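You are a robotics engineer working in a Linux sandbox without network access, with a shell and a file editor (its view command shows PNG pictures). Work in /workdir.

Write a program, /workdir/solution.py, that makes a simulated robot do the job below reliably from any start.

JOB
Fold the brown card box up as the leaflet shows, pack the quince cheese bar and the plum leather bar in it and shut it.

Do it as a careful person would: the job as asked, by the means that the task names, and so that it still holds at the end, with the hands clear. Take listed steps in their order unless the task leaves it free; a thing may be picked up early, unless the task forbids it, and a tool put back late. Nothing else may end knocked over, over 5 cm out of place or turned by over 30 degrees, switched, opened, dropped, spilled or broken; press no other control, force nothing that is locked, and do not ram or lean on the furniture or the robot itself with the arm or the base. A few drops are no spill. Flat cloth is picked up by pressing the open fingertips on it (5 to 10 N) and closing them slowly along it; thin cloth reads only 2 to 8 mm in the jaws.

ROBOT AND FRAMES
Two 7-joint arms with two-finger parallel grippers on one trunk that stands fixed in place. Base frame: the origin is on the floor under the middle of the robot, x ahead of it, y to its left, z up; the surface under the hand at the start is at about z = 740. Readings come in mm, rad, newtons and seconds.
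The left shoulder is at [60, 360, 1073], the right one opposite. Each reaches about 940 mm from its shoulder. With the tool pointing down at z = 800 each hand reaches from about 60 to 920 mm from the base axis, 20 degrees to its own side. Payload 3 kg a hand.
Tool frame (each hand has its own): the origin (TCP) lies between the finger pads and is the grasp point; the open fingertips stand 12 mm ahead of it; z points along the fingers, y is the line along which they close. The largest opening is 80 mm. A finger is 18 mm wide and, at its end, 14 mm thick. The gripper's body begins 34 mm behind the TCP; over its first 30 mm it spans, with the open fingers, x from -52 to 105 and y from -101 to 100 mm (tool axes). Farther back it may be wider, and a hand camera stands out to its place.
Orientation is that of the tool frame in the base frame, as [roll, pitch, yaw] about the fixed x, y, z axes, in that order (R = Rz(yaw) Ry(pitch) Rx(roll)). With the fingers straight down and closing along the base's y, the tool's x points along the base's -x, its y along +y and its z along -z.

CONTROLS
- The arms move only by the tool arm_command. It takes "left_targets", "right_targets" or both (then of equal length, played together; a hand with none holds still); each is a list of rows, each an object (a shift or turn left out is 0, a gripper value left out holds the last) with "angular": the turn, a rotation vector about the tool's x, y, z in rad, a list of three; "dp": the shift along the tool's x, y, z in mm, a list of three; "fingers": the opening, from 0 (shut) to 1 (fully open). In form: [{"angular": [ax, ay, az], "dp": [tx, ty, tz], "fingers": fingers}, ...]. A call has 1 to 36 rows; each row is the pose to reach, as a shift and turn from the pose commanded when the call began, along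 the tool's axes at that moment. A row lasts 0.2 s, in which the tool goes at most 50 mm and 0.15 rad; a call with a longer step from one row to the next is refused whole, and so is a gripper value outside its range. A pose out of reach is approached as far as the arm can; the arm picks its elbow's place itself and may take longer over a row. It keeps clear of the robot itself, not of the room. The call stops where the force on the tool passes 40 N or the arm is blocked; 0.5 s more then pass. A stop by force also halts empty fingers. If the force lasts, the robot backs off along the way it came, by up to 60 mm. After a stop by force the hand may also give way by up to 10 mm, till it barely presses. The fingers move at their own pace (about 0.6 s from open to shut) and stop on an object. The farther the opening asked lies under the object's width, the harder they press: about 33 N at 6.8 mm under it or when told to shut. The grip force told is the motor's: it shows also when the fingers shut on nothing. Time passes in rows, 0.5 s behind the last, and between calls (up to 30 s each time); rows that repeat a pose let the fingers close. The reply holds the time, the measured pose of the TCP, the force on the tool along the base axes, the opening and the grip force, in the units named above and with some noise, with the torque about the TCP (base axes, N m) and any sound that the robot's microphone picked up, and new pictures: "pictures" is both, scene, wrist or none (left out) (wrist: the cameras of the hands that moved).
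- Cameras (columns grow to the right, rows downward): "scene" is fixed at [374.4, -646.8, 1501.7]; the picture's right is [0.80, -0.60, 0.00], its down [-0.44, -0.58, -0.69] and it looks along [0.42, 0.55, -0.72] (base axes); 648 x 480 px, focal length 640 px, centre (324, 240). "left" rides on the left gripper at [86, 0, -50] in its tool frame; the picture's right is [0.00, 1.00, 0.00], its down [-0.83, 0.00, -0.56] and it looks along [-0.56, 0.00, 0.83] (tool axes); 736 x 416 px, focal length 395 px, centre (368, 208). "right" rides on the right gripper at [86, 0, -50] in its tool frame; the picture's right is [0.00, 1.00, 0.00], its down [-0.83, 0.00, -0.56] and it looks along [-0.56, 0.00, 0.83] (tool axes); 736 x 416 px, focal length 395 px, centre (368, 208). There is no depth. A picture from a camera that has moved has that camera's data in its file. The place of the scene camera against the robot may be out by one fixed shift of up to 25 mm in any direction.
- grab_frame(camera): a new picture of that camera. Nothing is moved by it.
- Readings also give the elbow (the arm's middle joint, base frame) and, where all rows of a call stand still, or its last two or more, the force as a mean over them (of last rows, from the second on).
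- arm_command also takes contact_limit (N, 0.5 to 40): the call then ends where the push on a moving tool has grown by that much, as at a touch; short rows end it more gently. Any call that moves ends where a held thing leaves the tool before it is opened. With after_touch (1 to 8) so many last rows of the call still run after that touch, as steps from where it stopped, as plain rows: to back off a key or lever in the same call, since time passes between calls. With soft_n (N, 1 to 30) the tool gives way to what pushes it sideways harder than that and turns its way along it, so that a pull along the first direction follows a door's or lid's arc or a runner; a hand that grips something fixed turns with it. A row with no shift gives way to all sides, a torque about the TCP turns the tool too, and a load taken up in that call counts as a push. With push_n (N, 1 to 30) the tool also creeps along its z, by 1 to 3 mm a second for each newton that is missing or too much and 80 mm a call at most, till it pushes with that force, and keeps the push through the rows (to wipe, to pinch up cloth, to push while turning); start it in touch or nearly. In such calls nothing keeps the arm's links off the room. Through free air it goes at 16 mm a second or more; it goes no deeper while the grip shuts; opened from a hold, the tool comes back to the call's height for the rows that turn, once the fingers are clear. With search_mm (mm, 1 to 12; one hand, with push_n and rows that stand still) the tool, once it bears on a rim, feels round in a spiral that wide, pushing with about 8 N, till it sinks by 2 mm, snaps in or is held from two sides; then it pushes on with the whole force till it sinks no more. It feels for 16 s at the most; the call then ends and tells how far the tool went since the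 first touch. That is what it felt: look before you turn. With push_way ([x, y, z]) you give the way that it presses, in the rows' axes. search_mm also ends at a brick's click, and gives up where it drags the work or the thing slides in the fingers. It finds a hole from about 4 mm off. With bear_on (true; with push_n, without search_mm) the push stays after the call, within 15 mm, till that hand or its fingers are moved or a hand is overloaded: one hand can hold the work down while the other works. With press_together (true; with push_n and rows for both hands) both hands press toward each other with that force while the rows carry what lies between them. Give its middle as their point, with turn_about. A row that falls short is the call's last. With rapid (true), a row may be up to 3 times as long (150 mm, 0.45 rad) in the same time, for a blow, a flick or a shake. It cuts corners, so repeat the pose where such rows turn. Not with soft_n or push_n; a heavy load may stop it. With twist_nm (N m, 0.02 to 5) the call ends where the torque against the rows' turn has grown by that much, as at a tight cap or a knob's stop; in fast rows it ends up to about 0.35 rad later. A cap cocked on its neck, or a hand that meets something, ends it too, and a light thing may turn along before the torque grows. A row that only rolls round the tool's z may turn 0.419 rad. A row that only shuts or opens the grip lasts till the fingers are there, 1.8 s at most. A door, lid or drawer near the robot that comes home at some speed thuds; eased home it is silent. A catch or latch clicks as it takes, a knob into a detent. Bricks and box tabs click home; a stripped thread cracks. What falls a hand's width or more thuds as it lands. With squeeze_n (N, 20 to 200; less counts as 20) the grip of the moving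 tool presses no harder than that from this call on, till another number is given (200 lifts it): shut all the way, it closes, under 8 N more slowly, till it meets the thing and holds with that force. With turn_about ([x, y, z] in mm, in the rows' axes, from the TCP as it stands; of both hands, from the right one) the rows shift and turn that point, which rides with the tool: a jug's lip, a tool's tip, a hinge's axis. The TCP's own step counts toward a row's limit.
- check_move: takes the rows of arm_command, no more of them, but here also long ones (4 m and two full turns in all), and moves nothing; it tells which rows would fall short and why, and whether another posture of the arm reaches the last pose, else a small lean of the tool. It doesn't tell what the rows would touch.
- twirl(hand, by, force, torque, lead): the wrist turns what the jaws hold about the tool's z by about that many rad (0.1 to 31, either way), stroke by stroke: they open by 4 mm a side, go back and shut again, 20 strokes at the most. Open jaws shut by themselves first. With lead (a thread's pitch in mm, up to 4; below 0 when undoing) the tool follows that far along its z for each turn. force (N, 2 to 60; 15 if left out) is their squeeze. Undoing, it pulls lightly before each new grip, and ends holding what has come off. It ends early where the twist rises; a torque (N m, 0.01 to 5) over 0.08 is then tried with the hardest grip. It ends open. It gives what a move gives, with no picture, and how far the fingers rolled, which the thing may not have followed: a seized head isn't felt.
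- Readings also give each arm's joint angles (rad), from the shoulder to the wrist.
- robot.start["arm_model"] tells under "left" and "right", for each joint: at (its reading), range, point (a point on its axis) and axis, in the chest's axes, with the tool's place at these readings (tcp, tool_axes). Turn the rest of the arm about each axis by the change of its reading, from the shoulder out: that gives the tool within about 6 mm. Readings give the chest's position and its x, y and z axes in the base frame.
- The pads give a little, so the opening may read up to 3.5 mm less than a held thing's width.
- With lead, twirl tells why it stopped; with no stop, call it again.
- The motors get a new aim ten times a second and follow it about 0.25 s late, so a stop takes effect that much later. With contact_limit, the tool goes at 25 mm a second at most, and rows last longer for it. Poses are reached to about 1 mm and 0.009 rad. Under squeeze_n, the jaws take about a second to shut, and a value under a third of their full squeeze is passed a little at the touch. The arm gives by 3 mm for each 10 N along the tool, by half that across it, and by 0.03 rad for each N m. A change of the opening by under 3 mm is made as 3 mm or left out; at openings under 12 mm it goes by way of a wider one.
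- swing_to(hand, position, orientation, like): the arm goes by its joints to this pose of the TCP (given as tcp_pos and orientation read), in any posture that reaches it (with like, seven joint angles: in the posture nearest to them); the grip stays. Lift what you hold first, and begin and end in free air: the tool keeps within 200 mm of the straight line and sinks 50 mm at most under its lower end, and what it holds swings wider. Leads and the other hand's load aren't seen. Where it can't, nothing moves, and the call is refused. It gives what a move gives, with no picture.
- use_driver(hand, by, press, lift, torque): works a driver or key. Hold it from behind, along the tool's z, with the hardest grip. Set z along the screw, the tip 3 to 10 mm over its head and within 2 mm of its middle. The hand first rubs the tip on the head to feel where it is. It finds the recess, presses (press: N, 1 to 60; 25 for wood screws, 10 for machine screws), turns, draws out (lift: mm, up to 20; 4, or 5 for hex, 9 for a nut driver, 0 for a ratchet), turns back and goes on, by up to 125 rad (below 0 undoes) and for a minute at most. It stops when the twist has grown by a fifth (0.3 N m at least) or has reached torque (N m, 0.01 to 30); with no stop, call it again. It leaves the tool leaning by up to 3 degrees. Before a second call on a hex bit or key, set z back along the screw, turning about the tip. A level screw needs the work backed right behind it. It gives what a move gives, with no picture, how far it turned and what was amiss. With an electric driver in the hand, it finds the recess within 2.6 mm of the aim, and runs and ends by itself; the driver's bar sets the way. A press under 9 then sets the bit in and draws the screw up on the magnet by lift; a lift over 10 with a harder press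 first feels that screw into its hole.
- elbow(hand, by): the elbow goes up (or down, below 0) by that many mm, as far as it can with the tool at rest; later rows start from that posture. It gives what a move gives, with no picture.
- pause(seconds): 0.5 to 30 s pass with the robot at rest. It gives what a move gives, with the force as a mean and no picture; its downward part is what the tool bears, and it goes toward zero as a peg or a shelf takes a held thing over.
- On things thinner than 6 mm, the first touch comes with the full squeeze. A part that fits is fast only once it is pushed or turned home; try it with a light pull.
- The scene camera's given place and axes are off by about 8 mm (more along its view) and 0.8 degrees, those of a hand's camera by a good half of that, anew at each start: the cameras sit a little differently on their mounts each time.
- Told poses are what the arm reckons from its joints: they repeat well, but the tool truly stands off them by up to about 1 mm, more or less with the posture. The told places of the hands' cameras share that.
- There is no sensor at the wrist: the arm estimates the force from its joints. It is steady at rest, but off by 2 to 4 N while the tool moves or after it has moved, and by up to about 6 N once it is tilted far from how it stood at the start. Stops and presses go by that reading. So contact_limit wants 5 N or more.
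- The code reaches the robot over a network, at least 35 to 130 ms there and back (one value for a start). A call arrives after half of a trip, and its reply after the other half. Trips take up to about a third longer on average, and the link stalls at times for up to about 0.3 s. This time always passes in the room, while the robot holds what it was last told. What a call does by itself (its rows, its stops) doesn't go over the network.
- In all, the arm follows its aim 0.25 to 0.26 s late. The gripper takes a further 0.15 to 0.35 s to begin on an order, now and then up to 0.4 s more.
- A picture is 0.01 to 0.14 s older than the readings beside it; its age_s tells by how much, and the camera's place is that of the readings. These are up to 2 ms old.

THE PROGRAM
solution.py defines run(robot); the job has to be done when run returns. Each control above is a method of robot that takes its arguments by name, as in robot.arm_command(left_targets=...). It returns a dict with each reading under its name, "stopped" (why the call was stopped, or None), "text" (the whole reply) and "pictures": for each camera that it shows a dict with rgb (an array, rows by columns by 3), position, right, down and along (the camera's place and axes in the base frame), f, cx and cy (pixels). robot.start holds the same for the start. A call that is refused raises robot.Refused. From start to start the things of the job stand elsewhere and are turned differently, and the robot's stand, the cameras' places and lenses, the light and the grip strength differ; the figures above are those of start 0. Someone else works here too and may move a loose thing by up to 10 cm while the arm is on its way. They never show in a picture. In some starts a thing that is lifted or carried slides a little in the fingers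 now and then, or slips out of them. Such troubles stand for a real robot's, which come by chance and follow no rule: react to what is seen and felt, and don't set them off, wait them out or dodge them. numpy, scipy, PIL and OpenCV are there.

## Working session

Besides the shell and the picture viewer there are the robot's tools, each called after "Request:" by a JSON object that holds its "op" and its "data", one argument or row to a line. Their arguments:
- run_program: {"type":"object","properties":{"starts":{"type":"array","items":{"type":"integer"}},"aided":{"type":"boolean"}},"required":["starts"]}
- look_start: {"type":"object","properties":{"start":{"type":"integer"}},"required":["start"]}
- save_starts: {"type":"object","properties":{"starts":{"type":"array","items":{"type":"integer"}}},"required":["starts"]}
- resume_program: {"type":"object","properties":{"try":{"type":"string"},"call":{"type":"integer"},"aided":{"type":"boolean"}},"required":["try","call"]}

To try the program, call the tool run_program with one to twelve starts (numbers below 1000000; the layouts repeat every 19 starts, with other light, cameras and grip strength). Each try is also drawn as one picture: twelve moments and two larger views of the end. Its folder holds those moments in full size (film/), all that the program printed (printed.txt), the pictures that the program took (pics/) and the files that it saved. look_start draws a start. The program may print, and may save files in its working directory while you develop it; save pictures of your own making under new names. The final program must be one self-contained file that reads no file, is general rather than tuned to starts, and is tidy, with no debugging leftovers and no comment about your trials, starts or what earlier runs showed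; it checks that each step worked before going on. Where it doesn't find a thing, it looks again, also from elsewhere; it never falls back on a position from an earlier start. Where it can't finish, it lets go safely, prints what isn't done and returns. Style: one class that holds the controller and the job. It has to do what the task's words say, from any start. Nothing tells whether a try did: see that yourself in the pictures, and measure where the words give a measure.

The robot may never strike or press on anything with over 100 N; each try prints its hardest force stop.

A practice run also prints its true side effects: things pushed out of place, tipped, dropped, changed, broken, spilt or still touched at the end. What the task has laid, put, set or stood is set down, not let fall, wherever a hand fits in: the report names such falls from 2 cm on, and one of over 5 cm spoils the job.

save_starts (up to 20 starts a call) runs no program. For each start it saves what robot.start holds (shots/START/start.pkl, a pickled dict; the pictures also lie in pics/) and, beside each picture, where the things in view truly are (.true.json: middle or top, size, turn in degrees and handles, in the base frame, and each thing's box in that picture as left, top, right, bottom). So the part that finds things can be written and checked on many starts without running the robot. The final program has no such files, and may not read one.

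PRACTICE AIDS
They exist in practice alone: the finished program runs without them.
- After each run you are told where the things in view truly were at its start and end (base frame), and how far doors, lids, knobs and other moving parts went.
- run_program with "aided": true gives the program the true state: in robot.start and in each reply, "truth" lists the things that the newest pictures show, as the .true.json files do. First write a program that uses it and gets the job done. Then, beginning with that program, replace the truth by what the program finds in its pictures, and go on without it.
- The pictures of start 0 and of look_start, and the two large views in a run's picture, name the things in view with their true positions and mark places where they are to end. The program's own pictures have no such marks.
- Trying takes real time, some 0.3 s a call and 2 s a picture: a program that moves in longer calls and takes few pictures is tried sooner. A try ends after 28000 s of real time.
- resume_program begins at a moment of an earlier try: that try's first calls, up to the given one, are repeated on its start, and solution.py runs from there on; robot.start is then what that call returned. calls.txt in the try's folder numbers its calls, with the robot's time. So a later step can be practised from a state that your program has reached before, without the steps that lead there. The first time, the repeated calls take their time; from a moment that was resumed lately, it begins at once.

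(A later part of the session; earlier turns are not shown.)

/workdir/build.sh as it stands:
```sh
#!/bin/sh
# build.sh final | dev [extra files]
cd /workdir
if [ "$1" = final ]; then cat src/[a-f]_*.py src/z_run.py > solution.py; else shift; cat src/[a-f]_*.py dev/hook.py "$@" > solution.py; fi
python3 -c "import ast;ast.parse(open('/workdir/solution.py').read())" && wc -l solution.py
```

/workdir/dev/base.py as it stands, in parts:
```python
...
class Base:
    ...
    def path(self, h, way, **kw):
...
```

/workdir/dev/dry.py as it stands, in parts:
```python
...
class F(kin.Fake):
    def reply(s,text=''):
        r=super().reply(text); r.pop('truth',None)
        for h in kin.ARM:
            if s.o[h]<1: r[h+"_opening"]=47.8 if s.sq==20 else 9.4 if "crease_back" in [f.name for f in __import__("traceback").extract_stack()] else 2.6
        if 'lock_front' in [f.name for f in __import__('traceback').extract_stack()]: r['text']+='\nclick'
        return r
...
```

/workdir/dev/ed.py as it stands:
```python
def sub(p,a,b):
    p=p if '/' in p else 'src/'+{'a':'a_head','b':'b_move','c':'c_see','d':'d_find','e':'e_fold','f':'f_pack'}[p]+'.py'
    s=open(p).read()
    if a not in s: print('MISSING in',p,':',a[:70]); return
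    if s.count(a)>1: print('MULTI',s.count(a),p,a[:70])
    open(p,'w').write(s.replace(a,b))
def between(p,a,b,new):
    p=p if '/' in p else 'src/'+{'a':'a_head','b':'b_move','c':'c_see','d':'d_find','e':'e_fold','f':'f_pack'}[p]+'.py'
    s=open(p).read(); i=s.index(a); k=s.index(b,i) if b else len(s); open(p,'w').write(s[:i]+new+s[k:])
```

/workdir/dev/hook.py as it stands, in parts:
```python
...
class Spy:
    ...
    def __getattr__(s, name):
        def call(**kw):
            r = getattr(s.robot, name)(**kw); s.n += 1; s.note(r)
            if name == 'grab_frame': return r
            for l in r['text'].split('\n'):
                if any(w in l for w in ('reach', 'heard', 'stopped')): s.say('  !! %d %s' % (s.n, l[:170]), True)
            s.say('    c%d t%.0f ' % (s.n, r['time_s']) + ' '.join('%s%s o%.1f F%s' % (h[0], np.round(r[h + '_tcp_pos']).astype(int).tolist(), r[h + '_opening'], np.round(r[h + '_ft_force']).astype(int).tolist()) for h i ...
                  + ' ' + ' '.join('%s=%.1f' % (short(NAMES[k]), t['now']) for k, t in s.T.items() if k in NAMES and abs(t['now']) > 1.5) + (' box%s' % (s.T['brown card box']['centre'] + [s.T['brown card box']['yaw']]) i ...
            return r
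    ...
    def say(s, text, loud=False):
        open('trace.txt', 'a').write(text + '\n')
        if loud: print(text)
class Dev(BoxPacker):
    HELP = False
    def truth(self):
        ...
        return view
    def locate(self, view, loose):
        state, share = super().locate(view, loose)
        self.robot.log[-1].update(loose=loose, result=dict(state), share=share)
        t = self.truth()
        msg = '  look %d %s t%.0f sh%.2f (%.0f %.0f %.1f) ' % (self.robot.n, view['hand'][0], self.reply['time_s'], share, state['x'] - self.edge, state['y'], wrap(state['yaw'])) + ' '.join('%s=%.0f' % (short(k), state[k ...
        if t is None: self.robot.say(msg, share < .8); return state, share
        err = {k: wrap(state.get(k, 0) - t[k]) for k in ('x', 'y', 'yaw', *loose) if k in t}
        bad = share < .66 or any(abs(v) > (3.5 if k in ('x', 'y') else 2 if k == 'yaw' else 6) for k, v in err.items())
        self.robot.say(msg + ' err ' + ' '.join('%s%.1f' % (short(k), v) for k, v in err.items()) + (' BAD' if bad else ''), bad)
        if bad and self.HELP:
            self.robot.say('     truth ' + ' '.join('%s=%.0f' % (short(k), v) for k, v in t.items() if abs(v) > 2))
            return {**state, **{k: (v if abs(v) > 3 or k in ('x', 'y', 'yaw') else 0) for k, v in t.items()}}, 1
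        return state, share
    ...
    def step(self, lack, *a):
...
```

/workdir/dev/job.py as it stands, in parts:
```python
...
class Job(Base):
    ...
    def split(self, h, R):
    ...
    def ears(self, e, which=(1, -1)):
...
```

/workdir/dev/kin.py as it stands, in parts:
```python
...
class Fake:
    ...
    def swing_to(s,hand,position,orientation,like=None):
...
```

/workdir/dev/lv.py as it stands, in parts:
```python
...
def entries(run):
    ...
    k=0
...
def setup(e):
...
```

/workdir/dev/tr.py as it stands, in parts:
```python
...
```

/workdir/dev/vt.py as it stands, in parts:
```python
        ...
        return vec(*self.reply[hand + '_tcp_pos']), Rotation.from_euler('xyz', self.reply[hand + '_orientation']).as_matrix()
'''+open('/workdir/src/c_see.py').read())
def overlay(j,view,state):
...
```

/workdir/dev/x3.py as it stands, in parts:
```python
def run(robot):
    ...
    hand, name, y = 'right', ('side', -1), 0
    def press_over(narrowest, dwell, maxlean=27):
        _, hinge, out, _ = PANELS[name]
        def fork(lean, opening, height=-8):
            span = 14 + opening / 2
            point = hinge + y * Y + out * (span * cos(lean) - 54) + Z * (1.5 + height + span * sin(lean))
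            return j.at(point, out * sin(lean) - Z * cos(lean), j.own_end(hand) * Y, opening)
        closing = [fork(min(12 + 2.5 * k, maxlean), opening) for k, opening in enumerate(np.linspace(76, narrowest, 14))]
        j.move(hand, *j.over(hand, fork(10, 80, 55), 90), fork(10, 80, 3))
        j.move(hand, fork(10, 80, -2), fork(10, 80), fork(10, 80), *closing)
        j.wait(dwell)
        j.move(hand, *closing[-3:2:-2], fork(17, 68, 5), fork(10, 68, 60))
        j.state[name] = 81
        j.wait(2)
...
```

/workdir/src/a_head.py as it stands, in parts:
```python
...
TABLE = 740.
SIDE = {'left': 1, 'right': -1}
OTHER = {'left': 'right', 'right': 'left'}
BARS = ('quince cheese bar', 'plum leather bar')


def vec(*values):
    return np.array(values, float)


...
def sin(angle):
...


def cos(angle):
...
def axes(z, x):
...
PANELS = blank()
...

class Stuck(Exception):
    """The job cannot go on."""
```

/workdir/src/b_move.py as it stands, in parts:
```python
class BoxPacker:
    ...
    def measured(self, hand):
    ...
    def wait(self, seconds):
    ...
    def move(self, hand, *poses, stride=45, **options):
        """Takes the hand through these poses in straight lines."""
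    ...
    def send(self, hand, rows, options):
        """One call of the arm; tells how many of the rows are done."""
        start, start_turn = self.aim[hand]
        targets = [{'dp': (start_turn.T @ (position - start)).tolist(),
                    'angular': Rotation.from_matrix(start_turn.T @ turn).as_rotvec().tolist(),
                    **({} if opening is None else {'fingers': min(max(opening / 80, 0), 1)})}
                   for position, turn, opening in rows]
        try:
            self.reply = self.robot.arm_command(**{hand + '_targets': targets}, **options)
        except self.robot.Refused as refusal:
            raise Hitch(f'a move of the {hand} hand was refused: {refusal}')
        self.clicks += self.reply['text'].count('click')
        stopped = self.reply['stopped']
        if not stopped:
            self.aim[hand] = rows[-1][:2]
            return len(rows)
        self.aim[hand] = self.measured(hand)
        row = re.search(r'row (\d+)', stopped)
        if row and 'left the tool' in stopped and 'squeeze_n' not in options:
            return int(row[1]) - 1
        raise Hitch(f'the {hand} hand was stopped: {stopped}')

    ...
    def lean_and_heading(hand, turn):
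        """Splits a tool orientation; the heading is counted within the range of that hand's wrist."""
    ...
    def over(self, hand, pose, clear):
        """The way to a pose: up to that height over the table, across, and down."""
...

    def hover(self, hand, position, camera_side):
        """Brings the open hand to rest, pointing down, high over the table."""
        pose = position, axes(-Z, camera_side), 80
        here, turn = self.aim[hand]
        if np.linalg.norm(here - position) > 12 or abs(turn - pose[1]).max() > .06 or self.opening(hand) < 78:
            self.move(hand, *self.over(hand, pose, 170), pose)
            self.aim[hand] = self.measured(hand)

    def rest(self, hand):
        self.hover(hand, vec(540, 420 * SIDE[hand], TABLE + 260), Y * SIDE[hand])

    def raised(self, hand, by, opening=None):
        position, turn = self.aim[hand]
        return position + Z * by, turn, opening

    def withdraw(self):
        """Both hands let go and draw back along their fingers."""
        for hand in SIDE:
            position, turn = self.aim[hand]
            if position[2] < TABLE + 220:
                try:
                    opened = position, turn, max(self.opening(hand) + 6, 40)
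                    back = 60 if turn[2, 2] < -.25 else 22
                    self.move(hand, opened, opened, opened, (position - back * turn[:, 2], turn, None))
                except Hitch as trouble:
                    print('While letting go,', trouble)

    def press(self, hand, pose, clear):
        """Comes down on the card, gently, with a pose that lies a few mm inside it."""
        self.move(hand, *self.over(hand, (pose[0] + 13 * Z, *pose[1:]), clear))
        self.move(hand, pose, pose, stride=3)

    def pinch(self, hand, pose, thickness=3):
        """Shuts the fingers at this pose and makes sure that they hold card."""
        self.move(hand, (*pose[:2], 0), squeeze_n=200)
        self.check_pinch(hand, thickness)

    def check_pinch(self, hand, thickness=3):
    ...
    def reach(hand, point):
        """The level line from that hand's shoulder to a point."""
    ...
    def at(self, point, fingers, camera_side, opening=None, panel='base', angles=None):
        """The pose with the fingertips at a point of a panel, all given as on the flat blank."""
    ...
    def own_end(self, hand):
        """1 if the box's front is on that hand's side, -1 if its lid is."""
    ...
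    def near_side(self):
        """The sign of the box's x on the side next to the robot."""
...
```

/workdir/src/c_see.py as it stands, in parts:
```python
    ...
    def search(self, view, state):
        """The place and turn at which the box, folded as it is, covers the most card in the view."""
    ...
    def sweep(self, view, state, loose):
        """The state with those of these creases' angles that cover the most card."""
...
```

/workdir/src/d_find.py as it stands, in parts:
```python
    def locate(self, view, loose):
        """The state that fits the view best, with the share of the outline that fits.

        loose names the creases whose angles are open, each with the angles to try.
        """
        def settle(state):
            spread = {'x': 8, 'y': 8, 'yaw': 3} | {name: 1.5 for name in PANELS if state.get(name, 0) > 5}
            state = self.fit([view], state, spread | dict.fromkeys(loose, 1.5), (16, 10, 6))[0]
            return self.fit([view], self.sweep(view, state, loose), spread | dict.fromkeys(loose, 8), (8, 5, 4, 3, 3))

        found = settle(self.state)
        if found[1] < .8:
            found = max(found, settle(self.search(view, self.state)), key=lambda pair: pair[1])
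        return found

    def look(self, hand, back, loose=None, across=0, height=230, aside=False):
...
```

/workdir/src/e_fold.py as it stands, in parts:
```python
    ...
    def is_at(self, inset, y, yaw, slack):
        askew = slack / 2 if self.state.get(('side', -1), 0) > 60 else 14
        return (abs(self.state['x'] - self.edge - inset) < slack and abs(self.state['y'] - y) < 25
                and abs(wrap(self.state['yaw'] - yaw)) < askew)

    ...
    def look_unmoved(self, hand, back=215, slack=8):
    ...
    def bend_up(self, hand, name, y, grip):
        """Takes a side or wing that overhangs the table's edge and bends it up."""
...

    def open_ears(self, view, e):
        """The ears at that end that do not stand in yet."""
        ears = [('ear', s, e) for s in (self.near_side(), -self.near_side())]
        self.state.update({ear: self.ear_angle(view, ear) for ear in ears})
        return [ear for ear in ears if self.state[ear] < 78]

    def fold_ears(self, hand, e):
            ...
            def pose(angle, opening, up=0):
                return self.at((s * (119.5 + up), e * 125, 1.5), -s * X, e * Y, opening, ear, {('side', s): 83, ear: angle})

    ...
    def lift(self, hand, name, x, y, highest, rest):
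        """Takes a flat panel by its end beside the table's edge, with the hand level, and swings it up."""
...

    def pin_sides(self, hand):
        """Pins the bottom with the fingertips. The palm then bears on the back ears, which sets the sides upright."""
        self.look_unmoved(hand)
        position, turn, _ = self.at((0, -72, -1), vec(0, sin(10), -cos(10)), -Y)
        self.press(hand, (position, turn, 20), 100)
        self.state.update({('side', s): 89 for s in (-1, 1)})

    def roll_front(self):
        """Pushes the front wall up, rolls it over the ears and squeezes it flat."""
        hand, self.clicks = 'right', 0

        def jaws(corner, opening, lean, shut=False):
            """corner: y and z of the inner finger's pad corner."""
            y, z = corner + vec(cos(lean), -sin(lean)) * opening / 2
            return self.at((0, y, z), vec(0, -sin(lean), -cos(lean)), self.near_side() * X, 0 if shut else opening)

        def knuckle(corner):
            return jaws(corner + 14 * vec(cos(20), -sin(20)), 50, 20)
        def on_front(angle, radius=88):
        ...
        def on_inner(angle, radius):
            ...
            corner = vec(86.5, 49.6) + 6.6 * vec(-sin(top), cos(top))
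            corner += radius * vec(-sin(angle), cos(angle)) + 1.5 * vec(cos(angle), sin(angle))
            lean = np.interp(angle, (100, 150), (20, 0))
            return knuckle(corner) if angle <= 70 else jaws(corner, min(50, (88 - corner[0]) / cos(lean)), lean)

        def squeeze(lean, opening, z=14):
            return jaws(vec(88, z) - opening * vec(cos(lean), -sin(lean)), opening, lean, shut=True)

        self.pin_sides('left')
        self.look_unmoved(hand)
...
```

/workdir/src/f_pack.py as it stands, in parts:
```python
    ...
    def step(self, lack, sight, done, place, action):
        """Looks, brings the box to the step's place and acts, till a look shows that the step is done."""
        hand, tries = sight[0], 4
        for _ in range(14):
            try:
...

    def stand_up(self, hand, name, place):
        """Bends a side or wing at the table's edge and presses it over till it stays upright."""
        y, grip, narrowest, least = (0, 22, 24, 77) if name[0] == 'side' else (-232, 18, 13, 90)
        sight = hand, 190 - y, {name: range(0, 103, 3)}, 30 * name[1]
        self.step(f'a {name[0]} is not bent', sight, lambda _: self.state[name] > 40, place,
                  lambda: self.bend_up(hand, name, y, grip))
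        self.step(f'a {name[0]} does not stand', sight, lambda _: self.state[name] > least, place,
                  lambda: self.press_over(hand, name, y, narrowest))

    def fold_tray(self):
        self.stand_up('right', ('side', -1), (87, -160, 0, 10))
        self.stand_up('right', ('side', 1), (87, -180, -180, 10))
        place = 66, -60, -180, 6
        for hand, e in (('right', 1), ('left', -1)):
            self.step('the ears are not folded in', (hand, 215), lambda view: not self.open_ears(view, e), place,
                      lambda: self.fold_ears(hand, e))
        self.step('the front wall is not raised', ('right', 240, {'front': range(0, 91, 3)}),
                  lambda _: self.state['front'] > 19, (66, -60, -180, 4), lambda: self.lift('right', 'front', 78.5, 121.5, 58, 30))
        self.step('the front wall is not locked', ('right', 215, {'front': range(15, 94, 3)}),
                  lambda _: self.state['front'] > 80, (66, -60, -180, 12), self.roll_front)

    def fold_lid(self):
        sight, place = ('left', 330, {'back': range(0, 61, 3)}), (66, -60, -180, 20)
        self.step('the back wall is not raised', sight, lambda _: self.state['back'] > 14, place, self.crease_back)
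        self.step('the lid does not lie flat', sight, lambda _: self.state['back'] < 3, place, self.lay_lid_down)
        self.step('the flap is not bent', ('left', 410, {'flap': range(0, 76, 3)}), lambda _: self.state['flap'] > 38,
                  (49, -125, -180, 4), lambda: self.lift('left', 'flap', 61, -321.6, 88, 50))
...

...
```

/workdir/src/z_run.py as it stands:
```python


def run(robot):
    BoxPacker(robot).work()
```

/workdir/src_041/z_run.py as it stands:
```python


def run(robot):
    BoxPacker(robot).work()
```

```bash
cd /workdir && cp -r src src_044 && cat > /tmp/e.py <<'EOF'
exec(open('dev/ed.py').read())
sub('a','''class Stuck(Exception):''','''class OutOfReach(Hitch):
    """The arm could not follow a move."""


class Stuck(Exception):''')
sub('b','''        if not stopped:
            self.aim[hand] = rows[-1][:2]
            return len(rows)
        self.aim[hand] = self.measured(hand)
''','''        if not stopped and 'out of reach' not in self.reply['text']:
            self.aim[hand] = rows[-1][:2]
            return len(rows)
        self.aim[hand] = self.measured(hand)
        if not stopped:
            raise OutOfReach(f'the {hand} arm could not follow')
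''')
between('b','    def hover(','    def raised(','''    def hover(self, hand, position, camera_side):
        """Brings the open hand to rest, pointing down, high over the table, with the arm in a plain posture."""
        pose = position, axes(-Z, camera_side), 80
        here, turn = self.aim[hand]
        if np.linalg.norm(here - position) < 12 and abs(turn - pose[1]).max() < .06 and self.opening(hand) > 78:
            return
        plain = False
        for _ in range(20):
            try:
                self.move(hand, *self.over(hand, pose, 170), pose)
                joints = self.reply[hand + '_joint angles']
                plain = abs(joints[2]) < .9 and abs(joints[4]) < .6
                break
            except OutOfReach:
                if self.aim[hand][0][2] > TABLE + 160:
                    break
        else:
            raise Stuck(f'the {hand} arm cannot rise')
        if not plain:
            self.swing(hand, *pose[:2])
        self.aim[hand] = self.measured(hand)

    def swing(self, hand, position, turn):
        """Goes to a pose by the joints, which unwinds them."""
        line = self.reach(hand, position)
        shoulder = -SIDE[hand] * math.atan2(line[1], line[0])
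        wrist = shoulder + SIDE[hand] * math.radians(self.lean_and_heading(hand, turn)[1])
        try:
            self.reply = self.robot.swing_to(hand=hand, position=position.tolist(), like=[shoulder, .2, 0, 2, 0, .9, wrist],
                                             orientation=Rotation.from_matrix(turn).as_euler('xyz').tolist())
        except self.robot.Refused as refusal:
            print(f'A swing of the {hand} arm was refused:', refusal)

    def rest(self, hand):
        self.hover(hand, vec(600, 420 * SIDE[hand], TABLE + 260), Y * SIDE[hand])

''')
between('e','    def press_over(','    def open_ears(','''    def press_over(self, hand, name, y, most):
        """One finger pins the card while the other folds a bent side or wing far over, so that it stays up."""
        _, hinge, out, outline = PANELS[name]
        width, start = abs(outline[-2][0] - hinge[0]), self.state[name]
        pin = min(78, 84 - width * cos(start))

        def fork(lean, opening, height=-8):
            span = 14 + opening / 2
            point = hinge + y * Y + out * (span * cos(lean) - pin) + Z * (1.5 + height + span * sin(lean))
            return self.at(point, out * sin(lean) - Z * cos(lean), self.own_end(hand) * Y, opening)

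        def pushing(angle):
            """The outer finger's corner bears on the panel as far from the crease as a lean of 28 degrees allows."""
            radius = min(width - 8, (pin * sin(28) + 1.5) / max(sin(angle - 28), .1))
            x, z = pin + radius * cos(angle) + 1.5 * sin(angle), radius * sin(angle) - 1.5 * cos(angle) - 1.5
            return fork(math.degrees(math.atan2(z, x)), min(math.hypot(x, z) - 14, 80))

        closing = [pushing(angle) for angle in np.linspace(start - 15, most, 15)]
        self.move(hand, *self.over(hand, fork(10, 80, 55), 90), fork(10, 80, 3))
        self.move(hand, fork(10, 80, -2), fork(10, 80), fork(10, 80), *closing)
        self.wait(6)
        self.move(hand, *closing[-3:1:-2], fork(17, 76, 5), fork(10, 76, 60))
        self.state[name] = .59 * most
        if name[0] == 'side':
            self.state.update({('ear', name[1], e): min(0, 138 - most) for e in (-1, 1)})

''')
sub('e',"{('side', s): 83, ear: angle}","{('side', s): 88, ear: angle}")
between('e','    def pin_sides(','    def roll_front(','''    def pin_bottom(self, hand):
        """Pins the box's bottom with the fingertips, reaching in between the back ears."""
        self.look_unmoved(hand)
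        self.press(hand, self.at((0, -74, 1), vec(0, sin(20), -cos(20)), -Y, 20), 100)

''')
between('e',"        self.pin_sides('left')",None,'''        self.pin_bottom('left')
        self.look_unmoved(hand)
        if self.state['top'] < 25:
            start = max(self.state['front'], 22)
            self.move(hand, *self.over(hand, on_front(start - 3, 125), 120))
            self.move(hand, knuckle(vec(86.5 + 125 * cos(start), 85 * sin(start))),
                      *[on_front(angle) for angle in np.linspace(start, 90, 9)])
            self.move(hand, *[on_inner(*point) for point in ((10, 36), (20, 36), (30, 36), (45, 36), (60, 37),
                                                             (70, 38), (80, 34), (90, 34))], stride=8)
        else:
            self.move(hand, *self.over(hand, jaws(vec(104, 104), 60, 40), 130), jaws(vec(72, 68), 60, 40))
            self.move(hand, jaws(vec(52, 56), 48, 30), stride=8)
        for stage in (((100, 35), (110, 37), (120, 39), (130, 42), (140, 44), (148, 44)), ((157, 40), (165, 38))):
            self.move(hand, *[on_inner(*point) for point in stage], stride=8)
        for lean, opening in ((0, 18), (4, 16), (8, 14), (12, 12), (6, 11), (0, 10)) * 2:
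            self.move(hand, squeeze(lean, opening))
            if lean == 0 and self.opening(hand) < 10.5:
                break
        for z in (3, 1, -1, -3):
            if self.clicks or self.opening(hand) > 11.5:
                break
            position, turn, _ = squeeze(0, 10, z)
            self.move(hand, self.raised(hand, 0, 13))
            self.move(hand, (position, turn, 13), stride=3)
            self.move(hand, (position, turn, 0))
        self.move(hand, (*squeeze(0, 10, 6)[:2], 40))
        self.move(hand, self.raised(hand, 120))
        self.move('left', self.raised('left', 70))
        self.state.update(LOCKED if self.clicks else SPRUNG)

    def press_front(self):
        """Presses on the rolled front wall, which drives its tabs into their slots."""
        self.state.update(LOCKED)
        self.press('right', self.at((0, 83, 46), -Z, self.near_side() * X, 0), 110)
        self.move('right', self.raised('right', 50))
''')
sub('e',"hand, self.clicks = 'right', 0","hand, self.clicks = 'right', 0")
sub('e',"Pushes the front wall up, rolls it over the ears and squeezes it flat.","Pushes the front wall up, rolls it over the ears, squeezes it flat and bears on it with the palm.")
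sub('a',"BARS = ('quince cheese bar', 'plum leather bar')\n","""BARS = ('quince cheese bar', 'plum leather bar')
LOCKED = {'front': 90, 'top': 82, 'inner': 97, ('ear', -1, 1): 90, ('ear', 1, 1): 90}
SPRUNG = {'front': 52, 'top': 50, 'inner': 55}
""")
between('f','    def stand_up(','    def fold_lid(','''    def stand_up(self, hand, name, place):
        """Bends a side or wing at the table's edge and presses it over, farther each time, till it stays upright."""
        y, grip, least = (0, 22, 85.5) if name[0] == 'side' else (-232, 18, 90)
        sight = hand, 190 - y, {name: range(0, 103, 3)}, 30 * name[1]
        aims = itertools.count((least + 1) / .595, 2)
        self.step(f'a {name[0]} is not bent', sight, lambda _: self.state[name] > 40, place,
                  lambda: self.bend_up(hand, name, y, grip))
        self.step(f'a {name[0]} does not stand', sight, lambda _: self.state[name] > least, (*place[:3], 24),
                  lambda: self.press_over(hand, name, y, min(next(aims), self.state[name] + 85)))

    def fold_tray(self):
        self.stand_up('right', ('side', -1), (87, -140, -5, 10))
        self.stand_up('right', ('side', 1), (87, -180, -180, 10))
        place = 66, -60, -180, 6
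        for hand, e in (('right', 1), ('left', -1)):
            self.step('the ears are not folded in', (hand, 215), lambda view: not self.open_ears(view, e), place,
                      lambda: self.fold_ears(hand, e))
        self.step('the front wall is not raised', ('right', 240, {'front': range(0, 91, 3)}),
                  lambda _: self.state['front'] > 19, (66, -60, -180, 4), lambda: self.lift('right', 'front', 78.5, 121.5, 58, 30))
        loose = {'front': range(15, 94, 6), 'top': (0, 50, 82), 'inner': (0, 55, 97)}
        self.step('the front wall is not locked', ('right', 215, loose),
                  lambda _: self.state['front'] > 80 and self.clicks, (66, -60, -180, 12),
                  lambda: self.press_front() if self.state['front'] > 80 else self.roll_front())
        self.state.update(LOCKED)

''')
sub('f',"hand, tries = sight[0], 4","hand, tries = sight[0], 5")
sub('f',"for _ in range(14):","for _ in range(16):")
sub('e',"askew = slack / 2 if self.state.get(('side', -1), 0) > 60 else 14","askew = slack / 2 if self.state.get(('side', -1), 0) > 84 else slack")
sub('d',"if state.get(name, 0) > 5}","if abs(state.get(name, 0)) > 5}") if 'state.get(name, 0) > 5}' in open('src/d_find.py').read() else sub('c',"if state.get(name, 0) > 5}","if abs(state.get(name, 0)) > 5}")
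EOF
python3 /tmp/e.py; grep -n "np.arange(0, 120.)" src/*.py; python3 - <<'EOF'
exec(open('/workdir/src/a_head.py').read().split('class Hitch')[0])
for n in (('side',1),('wing',1)): print(PANELS[n])
EOF
python3 dev/tr.py 042_6 186 204 | grep -v "^c"; cat dev/lv.py
```

```text
src/d_find.py:50:        return max(np.arange(0, 120.), key=contrast)
('base', array([91.5,  0. ,  1.5]), array([1., 0., 0.]), [(91.5, -83.2), (139, -83.2), (139, 83.2), (91.5, 83.2)])
('lid', array([87. ,  0. ,  1.5]), array([1., 0., 0.]), [(87, -141), (100, -145), (111, -154), (120, -167), (126.7, -184), (126.7, -275), (87, -290)])
look 186 r t394 sh0.54 (65 -56 -179.8) front=60 err x-0.1 y1.4 yaw0.2 front9.6 BAD
look 188 r t396 sh0.72 (66 -55 -179.9) front=57 err x0.6 y2.4 yaw0.1 front6.5 BAD
look 190 l t400 sh0.73 (65 -57 -179.7)  err x-0.1 y0.2 yaw0.3
look 195 r t407 sh0.47 (67 -72 -179.8)  err x1.5 y-14.5 yaw0.2 BAD
look 197 r t409 sh0.68 (66 -70 180.0)  err x0.8 y-12.9 yaw-0.0 BAD
look 201 r t417 sh0.76 (66 -71 -180.0) front=66 err x0.6 y-14.0 yaw0.0 front16.7 BAD
look 203 l t420 sh0.67 (65 -57 -179.8)  err x0.3 y0.1 yaw0.2
"""offline access to the pictures of a run"""
import sys,json,pickle,glob,os; sys.path.insert(0,'/workdir/dev')
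from rect import load
exec(''.join(open(f).read() for f in sorted(glob.glob('/workdir/src/[a-f]_*.py'))))
def entries(run):
    L=pickle.load(open(f'{run}/log.pkl','rb')); P=[(f,np.array(json.load(open(f))['position'])) for f in sorted(glob.glob(f'{run}/pics/*.json')) if not os.path.basename(f).startswith('000')]
    k=0
    for e in L:
        while k<len(P) and (abs(P[k][1]-e['position']).max()>.2 or e['hand'] not in P[k][0]): k+=1
        if k==len(P): return
        e['file']=P[k][0].replace('.json','.png'); k+=1
        yield e
def setup(e):
    j=BoxPacker.__new__(BoxPacker); j.reply=e['reply']; j.state=dict(e['state']); j.card_warmth=e['warmth']; j.edge,j.table_end=e['edge']
    return j,j.prepared(e['hand'],load(e['file']))
def overlay(j,view,state):
    im=np.clip(view['rgb']*(0.5+0.5*view['seen'][...,None]),0,255).astype(np.uint8).copy()
    n,p,nr=j.contour(view,state)
    if len(n):
        px=j.project(view,carried(state,n,p),state); off=j.edge_offsets(view,px,nr,3)
        for q,o in zip(px,off): cv2.circle(im,(int(round(q[0])),int(round(q[1]))),1,(0,255,0) if abs(o)<1.5 else (255,0,0),-1)
    return im
if __name__=='__main__':
    ims=[]
    for a in sys.argv[1:]:
        run,ns=a.split(':'); E={e['n']:e for e in entries(glob.glob(f'/workdir/runs/{run.replace("_","_start")}')[0])}
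        for n in ns.split(','):
            e=E[int(n)]; j,v=setup(e); im=overlay(j,v,e.get('result',e['state'])) if e['state'] else v['rgb'].astype(np.uint8)
            cv2.putText(im,f'{run}:{n}',(5,20),0,.6,(255,255,0),2); ims.append(im)
    ims+=[ims[0]*0]*(len(ims)%2)
    cv2.imwrite('/workdir/pics/a.png',np.vstack([np.hstack(ims[k:k+2]) for k in range(0,len(ims),2)])[...,::-1])
```

```bash
cd /workdir && sed -i 's/np.arange(0, 120.)/np.arange(-24, 120.)/' src/d_find.py && cat > /tmp/t.py <<'EOF'
import sys,time; sys.path.insert(0,'/workdir/dev')
from lv import *
import glob
loose = {'front': range(15, 94, 6), 'top': (0, 50, 82), 'inner': (0, 55, 97)}
for run in sorted(glob.glob('/workdir/runs/042_start*')):
    k=0
    for e in entries(run):
        if e['hand']=='right' and list(e.get('loose',{}))==['front'] and e['loose']['front'][0]==15:
            t=e['truth']; j,v=setup(e)
            if e['state'].get('top',0)>0: j.state.update(SPRUNG)
            k+=1
            if k>5: break
            t0=time.process_time(); s,sh=j.locate(v,loose)
            print(run[-7:],e['n'],'%.1fs sh%.2f'%(time.process_time()-t0,sh),'prior dy %.0f'%(j.state['y']-t['y']),'dy %.1f'%(s['y']-t['y']),' '.join('%s %.0f/%.0f'%(k,s[k],t[k]) for k in loose))
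EOF
python3 /tmp/t.py
```

```text
start13 147 0.1s sh0.92 prior dy 0 dy -0.1 front 29/29 top 1/-0 inner -1/0
start13 181 0.1s sh0.95 prior dy 2 dy -0.8 front 40/40 top 47/48 inner 53/56
start13 192 0.1s sh0.95 prior dy -0 dy -0.1 front 40/40 top 48/48 inner 53/56
start13 199 0.1s sh0.97 prior dy 0 dy 0.3 front 40/40 top 47/48 inner 53/55
start13 211 0.1s sh0.97 prior dy -0 dy -0.4 front 40/40 top 47/48 inner 53/55
start14 153 0.1s sh0.89 prior dy -0 dy -0.7 front 29/28 top -1/-0 inner -2/0
start14 192 0.1s sh0.89 prior dy 3 dy -0.4 front 50/48 top 3/50 inner 100/62
start14 228 0.5s sh0.61 prior dy -49 dy -27.0 front 50/18 top 76/51 inner 94/62
start14 230 0.5s sh0.94 prior dy -49 dy -0.7 front 17/18 top 69/51 inner 43/62
start14 232 0.1s sh0.95 prior dy -1 dy -0.5 front 16/18 top 52/51 inner 56/62
start15 155 0.1s sh0.89 prior dy 2 dy 2.9 front 29/28 top -1/-0 inner -2/0
start15 189 0.1s sh0.89 prior dy 1 dy 2.2 front 22/21 top -2/-0 inner -3/-0
start15 191 0.1s sh0.93 prior dy 1 dy 3.2 front 21/21 top -2/-0 inner -2/-0
start15 212 0.5s sh0.47 prior dy -37 dy -43.3 front 23/21 top 83/-0 inner 97/-0
start15 214 0.1s sh0.93 prior dy -37 dy 2.2 front 22/21 top -2/-0 inner -2/-0
start17 161 0.1s sh0.91 prior dy 1 dy 1.4 front 28/28 top -0/-0 inner -2/0
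start17 206 0.1s sh0.94 prior dy 2 dy 1.7 front 90/90 top 0/74 inner 97/105
_start6 169 0.1s sh0.94 prior dy 2 dy 2.0 front 30/28 top -1/-0 inner -3/0
_start6 186 0.1s sh0.99 prior dy -2 dy 1.3 front 50/50 top 45/51 inner 52/48
_start6 188 0.1s sh0.91 prior dy -2 dy 2.5 front 49/50 top 78/51 inner -1/48
_start6 201 0.1s sh0.81 prior dy -13 dy -14.1 front 67/50 top 82/51 inner 55/48
_start6 206 0.1s sh0.99 prior dy 0 dy 1.4 front 51/50 top -0/51 inner 96/48
_start7 167 0.1s sh0.92 prior dy 1 dy 1.1 front 29/28 top -1/-0 inner -2/0
_start7 206 0.1s sh0.99 prior dy 1 dy 0.2 front 50/51 top 49/52 inner 55/58
_start7 220 0.1s sh0.97 prior dy -14 dy -0.0 front 48/48 top 47/52 inner 53/52
_start7 235 0.1s sh0.99 prior dy -16 dy 0.6 front 47/47 top 47/52 inner 53/51
_start7 242 0.1s sh0.97 prior dy 1 dy 0.9 front 49/47 top 1/52 inner 98/51
```

```bash
cd /workdir && cat > /tmp/e.py <<'EOF'
exec(open('dev/ed.py').read())
sub('c' if 'def locate' in open('src/c_see.py').read() else 'd','''        found = settle(self.state)
        if found[1] < .8:
            found = max(found, settle(self.search(view, self.state)), key=lambda pair: pair[1])
        return found
''','''        found = [settle(self.state), settle(self.sweep(view, self.state, loose))]
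        if all(share < .8 for _, share in found):
            found.append(settle(self.search(view, self.state)))
        return max(found, key=lambda pair: pair[1])
''')
sub('f',"{'front': range(15, 94, 6), 'top': (0, 50, 82), 'inner': (0, 55, 97)}","{'front': range(15, 94, 3), 'top': (0, 50), 'inner': (0, 55)}")
sub('e',"if self.state['top'] < 25:","if self.state['top'] + self.state['inner'] < 30:")
sub('dev/hook.py',"'%s%s o%.1f F%s' % (h[0], np.round(r[h + '_tcp_pos']).astype(int).tolist(), r[h + '_opening'], np.round(r[h + '_ft_force']).astype(int).tolist()) for h in SIDE if h + '_targets' in kw)",
 "'%s%s o%.1f F%s q%.1f/%.1f/%.1f' % (h[0], np.round(r[h + '_tcp_pos']).astype(int).tolist(), r[h + '_opening'], np.round(r[h + '_ft_force']).astype(int).tolist(), *[r[h + '_joint angles'][k] for k in (2, 4, 5)]) for h in SIDE if h + '_targets' in kw or kw.get('hand') == h)")
sub('dev/hook.py',"            if name == 'grab_frame': return r\n","            if name == 'grab_frame': return r\n            if name == 'swing_to': s.say('  !! %d swing %s' % (s.n, kw['hand']), True)\n")
sub('dev/dry.py',"'lock_front' in","'roll_front' in")
EOF
python3 /tmp/e.py; sed -i "s/^loose = .*/loose = {'front': range(15, 94, 3), 'top': (0, 50), 'inner': (0, 55)}/" /tmp/t.py; python3 /tmp/t.py | awk '{print}' | cut -c1-100 | head -30; ./build.sh dev; python3 dev/dry.py 0 520 2>&1 | cut -c1-200 | tail -40
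```

```text
start13 147 0.3s sh0.92 prior dy 0 dy -0.1 front 29/29 top 1/-0 inner -1/0
start13 181 0.3s sh0.95 prior dy 2 dy -0.8 front 40/40 top 47/48 inner 53/56
start13 192 0.3s sh0.95 prior dy -0 dy 0.0 front 40/40 top 48/48 inner 53/56
start13 199 0.3s sh0.97 prior dy 0 dy 0.3 front 40/40 top 47/48 inner 53/55
start13 211 0.4s sh0.97 prior dy -0 dy -0.3 front 40/40 top 47/48 inner 53/55
start14 153 0.3s sh0.89 prior dy -0 dy -0.7 front 29/28 top -1/-0 inner -2/0
start14 192 0.4s sh0.94 prior dy 3 dy -0.4 front 48/48 top 50/50 inner 56/62
start14 228 0.6s sh0.68 prior dy -49 dy -19.8 front 42/18 top 53/51 inner 58/62
start14 230 0.7s sh0.96 prior dy -49 dy -0.3 front 16/18 top 46/51 inner 59/62
start14 232 0.4s sh0.95 prior dy -1 dy -0.5 front 16/18 top 51/51 inner 56/62
start15 155 0.3s sh0.89 prior dy 2 dy 2.9 front 29/28 top -1/-0 inner -2/0
start15 189 0.4s sh0.89 prior dy 1 dy 2.2 front 22/21 top -2/-0 inner -3/-0
start15 191 0.4s sh0.94 prior dy 1 dy 3.2 front 21/21 top -2/-0 inner -2/-0
start15 212 0.7s sh0.44 prior dy -37 dy -43.3 front 31/21 top 3/-0 inner 56/-0
start15 214 0.3s sh0.93 prior dy -37 dy 2.2 front 22/21 top -2/-0 inner -2/-0
start17 161 0.4s sh0.91 prior dy 1 dy 1.4 front 28/28 top -0/-0 inner -2/0
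start17 206 0.4s sh0.94 prior dy 2 dy 1.7 front 90/90 top 50/74 inner 55/105
_start6 169 0.4s sh0.94 prior dy 2 dy 2.0 front 30/28 top -1/-0 inner -3/0
_start6 186 0.3s sh0.99 prior dy -2 dy 1.3 front 50/50 top 45/51 inner 52/48
_start6 188 0.4s sh0.92 prior dy -2 dy 2.4 front 49/50 top 46/51 inner 52/48
_start6 201 0.4s sh0.86 prior dy -13 dy -14.1 front 66/50 top 49/51 inner 55/48
_start6 206 0.3s sh0.98 prior dy 0 dy 1.4 front 49/50 top 45/51 inner 51/48
_start7 167 0.3s sh0.92 prior dy 1 dy 1.1 front 29/28 top -1/-0 inner -2/0
_start7 206 0.4s sh0.99 prior dy 1 dy 0.2 front 50/51 top 49/52 inner 55/58
_start7 220 0.3s sh0.97 prior dy -14 dy -0.0 front 48/48 top 47/52 inner 53/52
_start7 235 0.4s sh0.99 prior dy -16 dy 0.6 front 47/47 top 47/52 inner 53/51
_start7 242 0.4s sh0.98 prior dy 1 dy 0.8 front 47/47 top 47/52 inner 53/51
1160 solution.py
ok c124 t256 ears are not folded in | e-+=83 e++=83
   [fake call 131]  GAP 35 hand-fore2 row 0 < step step <lambda> fold_ears
ok c146 t302 ears are not folded in | e--=83 e+-=83
   [fake call 142]  right SHORT 69 0.40 right LIMIT j6 [1.92, 1.32, -0.66, 2.46, 1.39, -0.54, -1.02] < step step <lambda> lift
   [fake call 143]  right SHORT 69 0.42 right LIMIT j6 [1.92, 1.32, -0.66, 2.46, 1.39, -0.54, -1.02] < step <lambda> lift pinch
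   [fake call 144]  right SHORT 68 0.42 right LIMIT j6 [1.96, 1.32, -0.71, 2.49, 1.35, -0.54, -1.99] < step step <lambda> lift
   [fake call 145]  right SHORT 63 0.38 right LIMIT j6 [1.95, 1.32, -0.7, 2.51, 1.3, -0.54, -1.44] < step step <lambda> lift
   [fake call 146]  right SHORT 63 0.37 < step step <lambda> lift
ok c157 t325 front wall raised | front=31
   [fake call 159]  GAP 24 cam-hand row 5 < step step <lambda> roll_front
   [fake call 160]  GAP 27 cam-hand row 0 < step step <lambda> roll_front
   [fake call 161]  GAP 30 cam-hand row 0 < step step <lambda> roll_front
   [fake call 162]  GAP 35 cam-hand row 0 < step step <lambda> roll_front
   [fake call 165]  GAP 34 cam-hand row 0 < step step rest hover
ok c176 t356 front wall locked | e-+=90 e++=90 front=91 top=50 inner=55
  !! 178 swing right
   [fake call 173]  left LIMIT j2 [-1.03, 1.64, 1.3, 2.19, 0.27, 0.44, -0.51] < fold_lid step step crease_back
ok c188 t381 back wall raised | top=82 inner=97 back=30
   [fake call 183]  left LIMIT j7 [0.41, 0.46, 0.06, 2.09, -0.04, 0.59, 2.07] < fold_lid step step lay_lid_down
   [fake call 184]  left LIMIT j7 [0.38, 0.63, 0.04, 2.09, -0.05, 0.42, 2.03] < fold_lid step step lay_lid_down
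   [fake call 185]  left LIMIT j7 [0.39, 0.64, 0.04, 2.09, -0.06, 0.41, 2.04] < fold_lid step step lay_lid_down
   [fake call 186]  left LIMIT j7 [0.37, 0.35, 0.06, 2.14, -0.03, 0.66, 2.02] < fold_lid step step lay_lid_down
ok c202 t412 lid lie flat | back=0
ok c219 t442 flap bent | flap=51
   [fake call 218]  left SHORT 67 0.43 < step step <lambda> bend_up
   [fake call 219]  left SHORT 51 0.33 < step step <lambda> bend_up
ok c234 t466 a wing bent | w+=52
ok c247 t500 a wing stand | w+=91
   [fake call 245]  right SHORT 47 0.29 right LIMIT j6 [0.66, 0.79, -0.39, 1.9, -2.43, -0.52, 1.37] < step step <lambda> bend_up
   [fake call 246]  right SHORT 31 0.19 < step step <lambda> bend_up
   [fake call 247]  right SHORT 64 0.37 right LIMIT j6 [0.98, 0.45, -0.9, 2.05, -2.5, -0.52, 1.37] < step step look hover
  !! 263 swing right
ok c264 t537 a wing bent | w-=52
ok c277 t571 a wing stand | w-=91
ok c279 t572 box ready for packing | 
ok c295 t592 box ready for packing | 
  look 324 r t637 sh0.72 (89 190 -0.1) 
ok c340 t672 box shut | s-=77 back=88 flap=87 lid=88
The box is folded, packed and shut.
robot s 675.2000000000003 calls 323 cpu 19.277139083999998
```

```bash
cd /workdir && python3 - <<'EOF'
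exec(open('dev/ed.py').read())
sub('dev/hook.py',"""        open('trace.txt', 'a').write(text + '\\n')
        if loud: print(text)""","""        open('trace.txt', 'a').write(text + '\\n')
        if loud: open('loud.txt', 'a').write(text + '\\n')""")
EOF
./build.sh dev
```

```text
1160 solution.py
```

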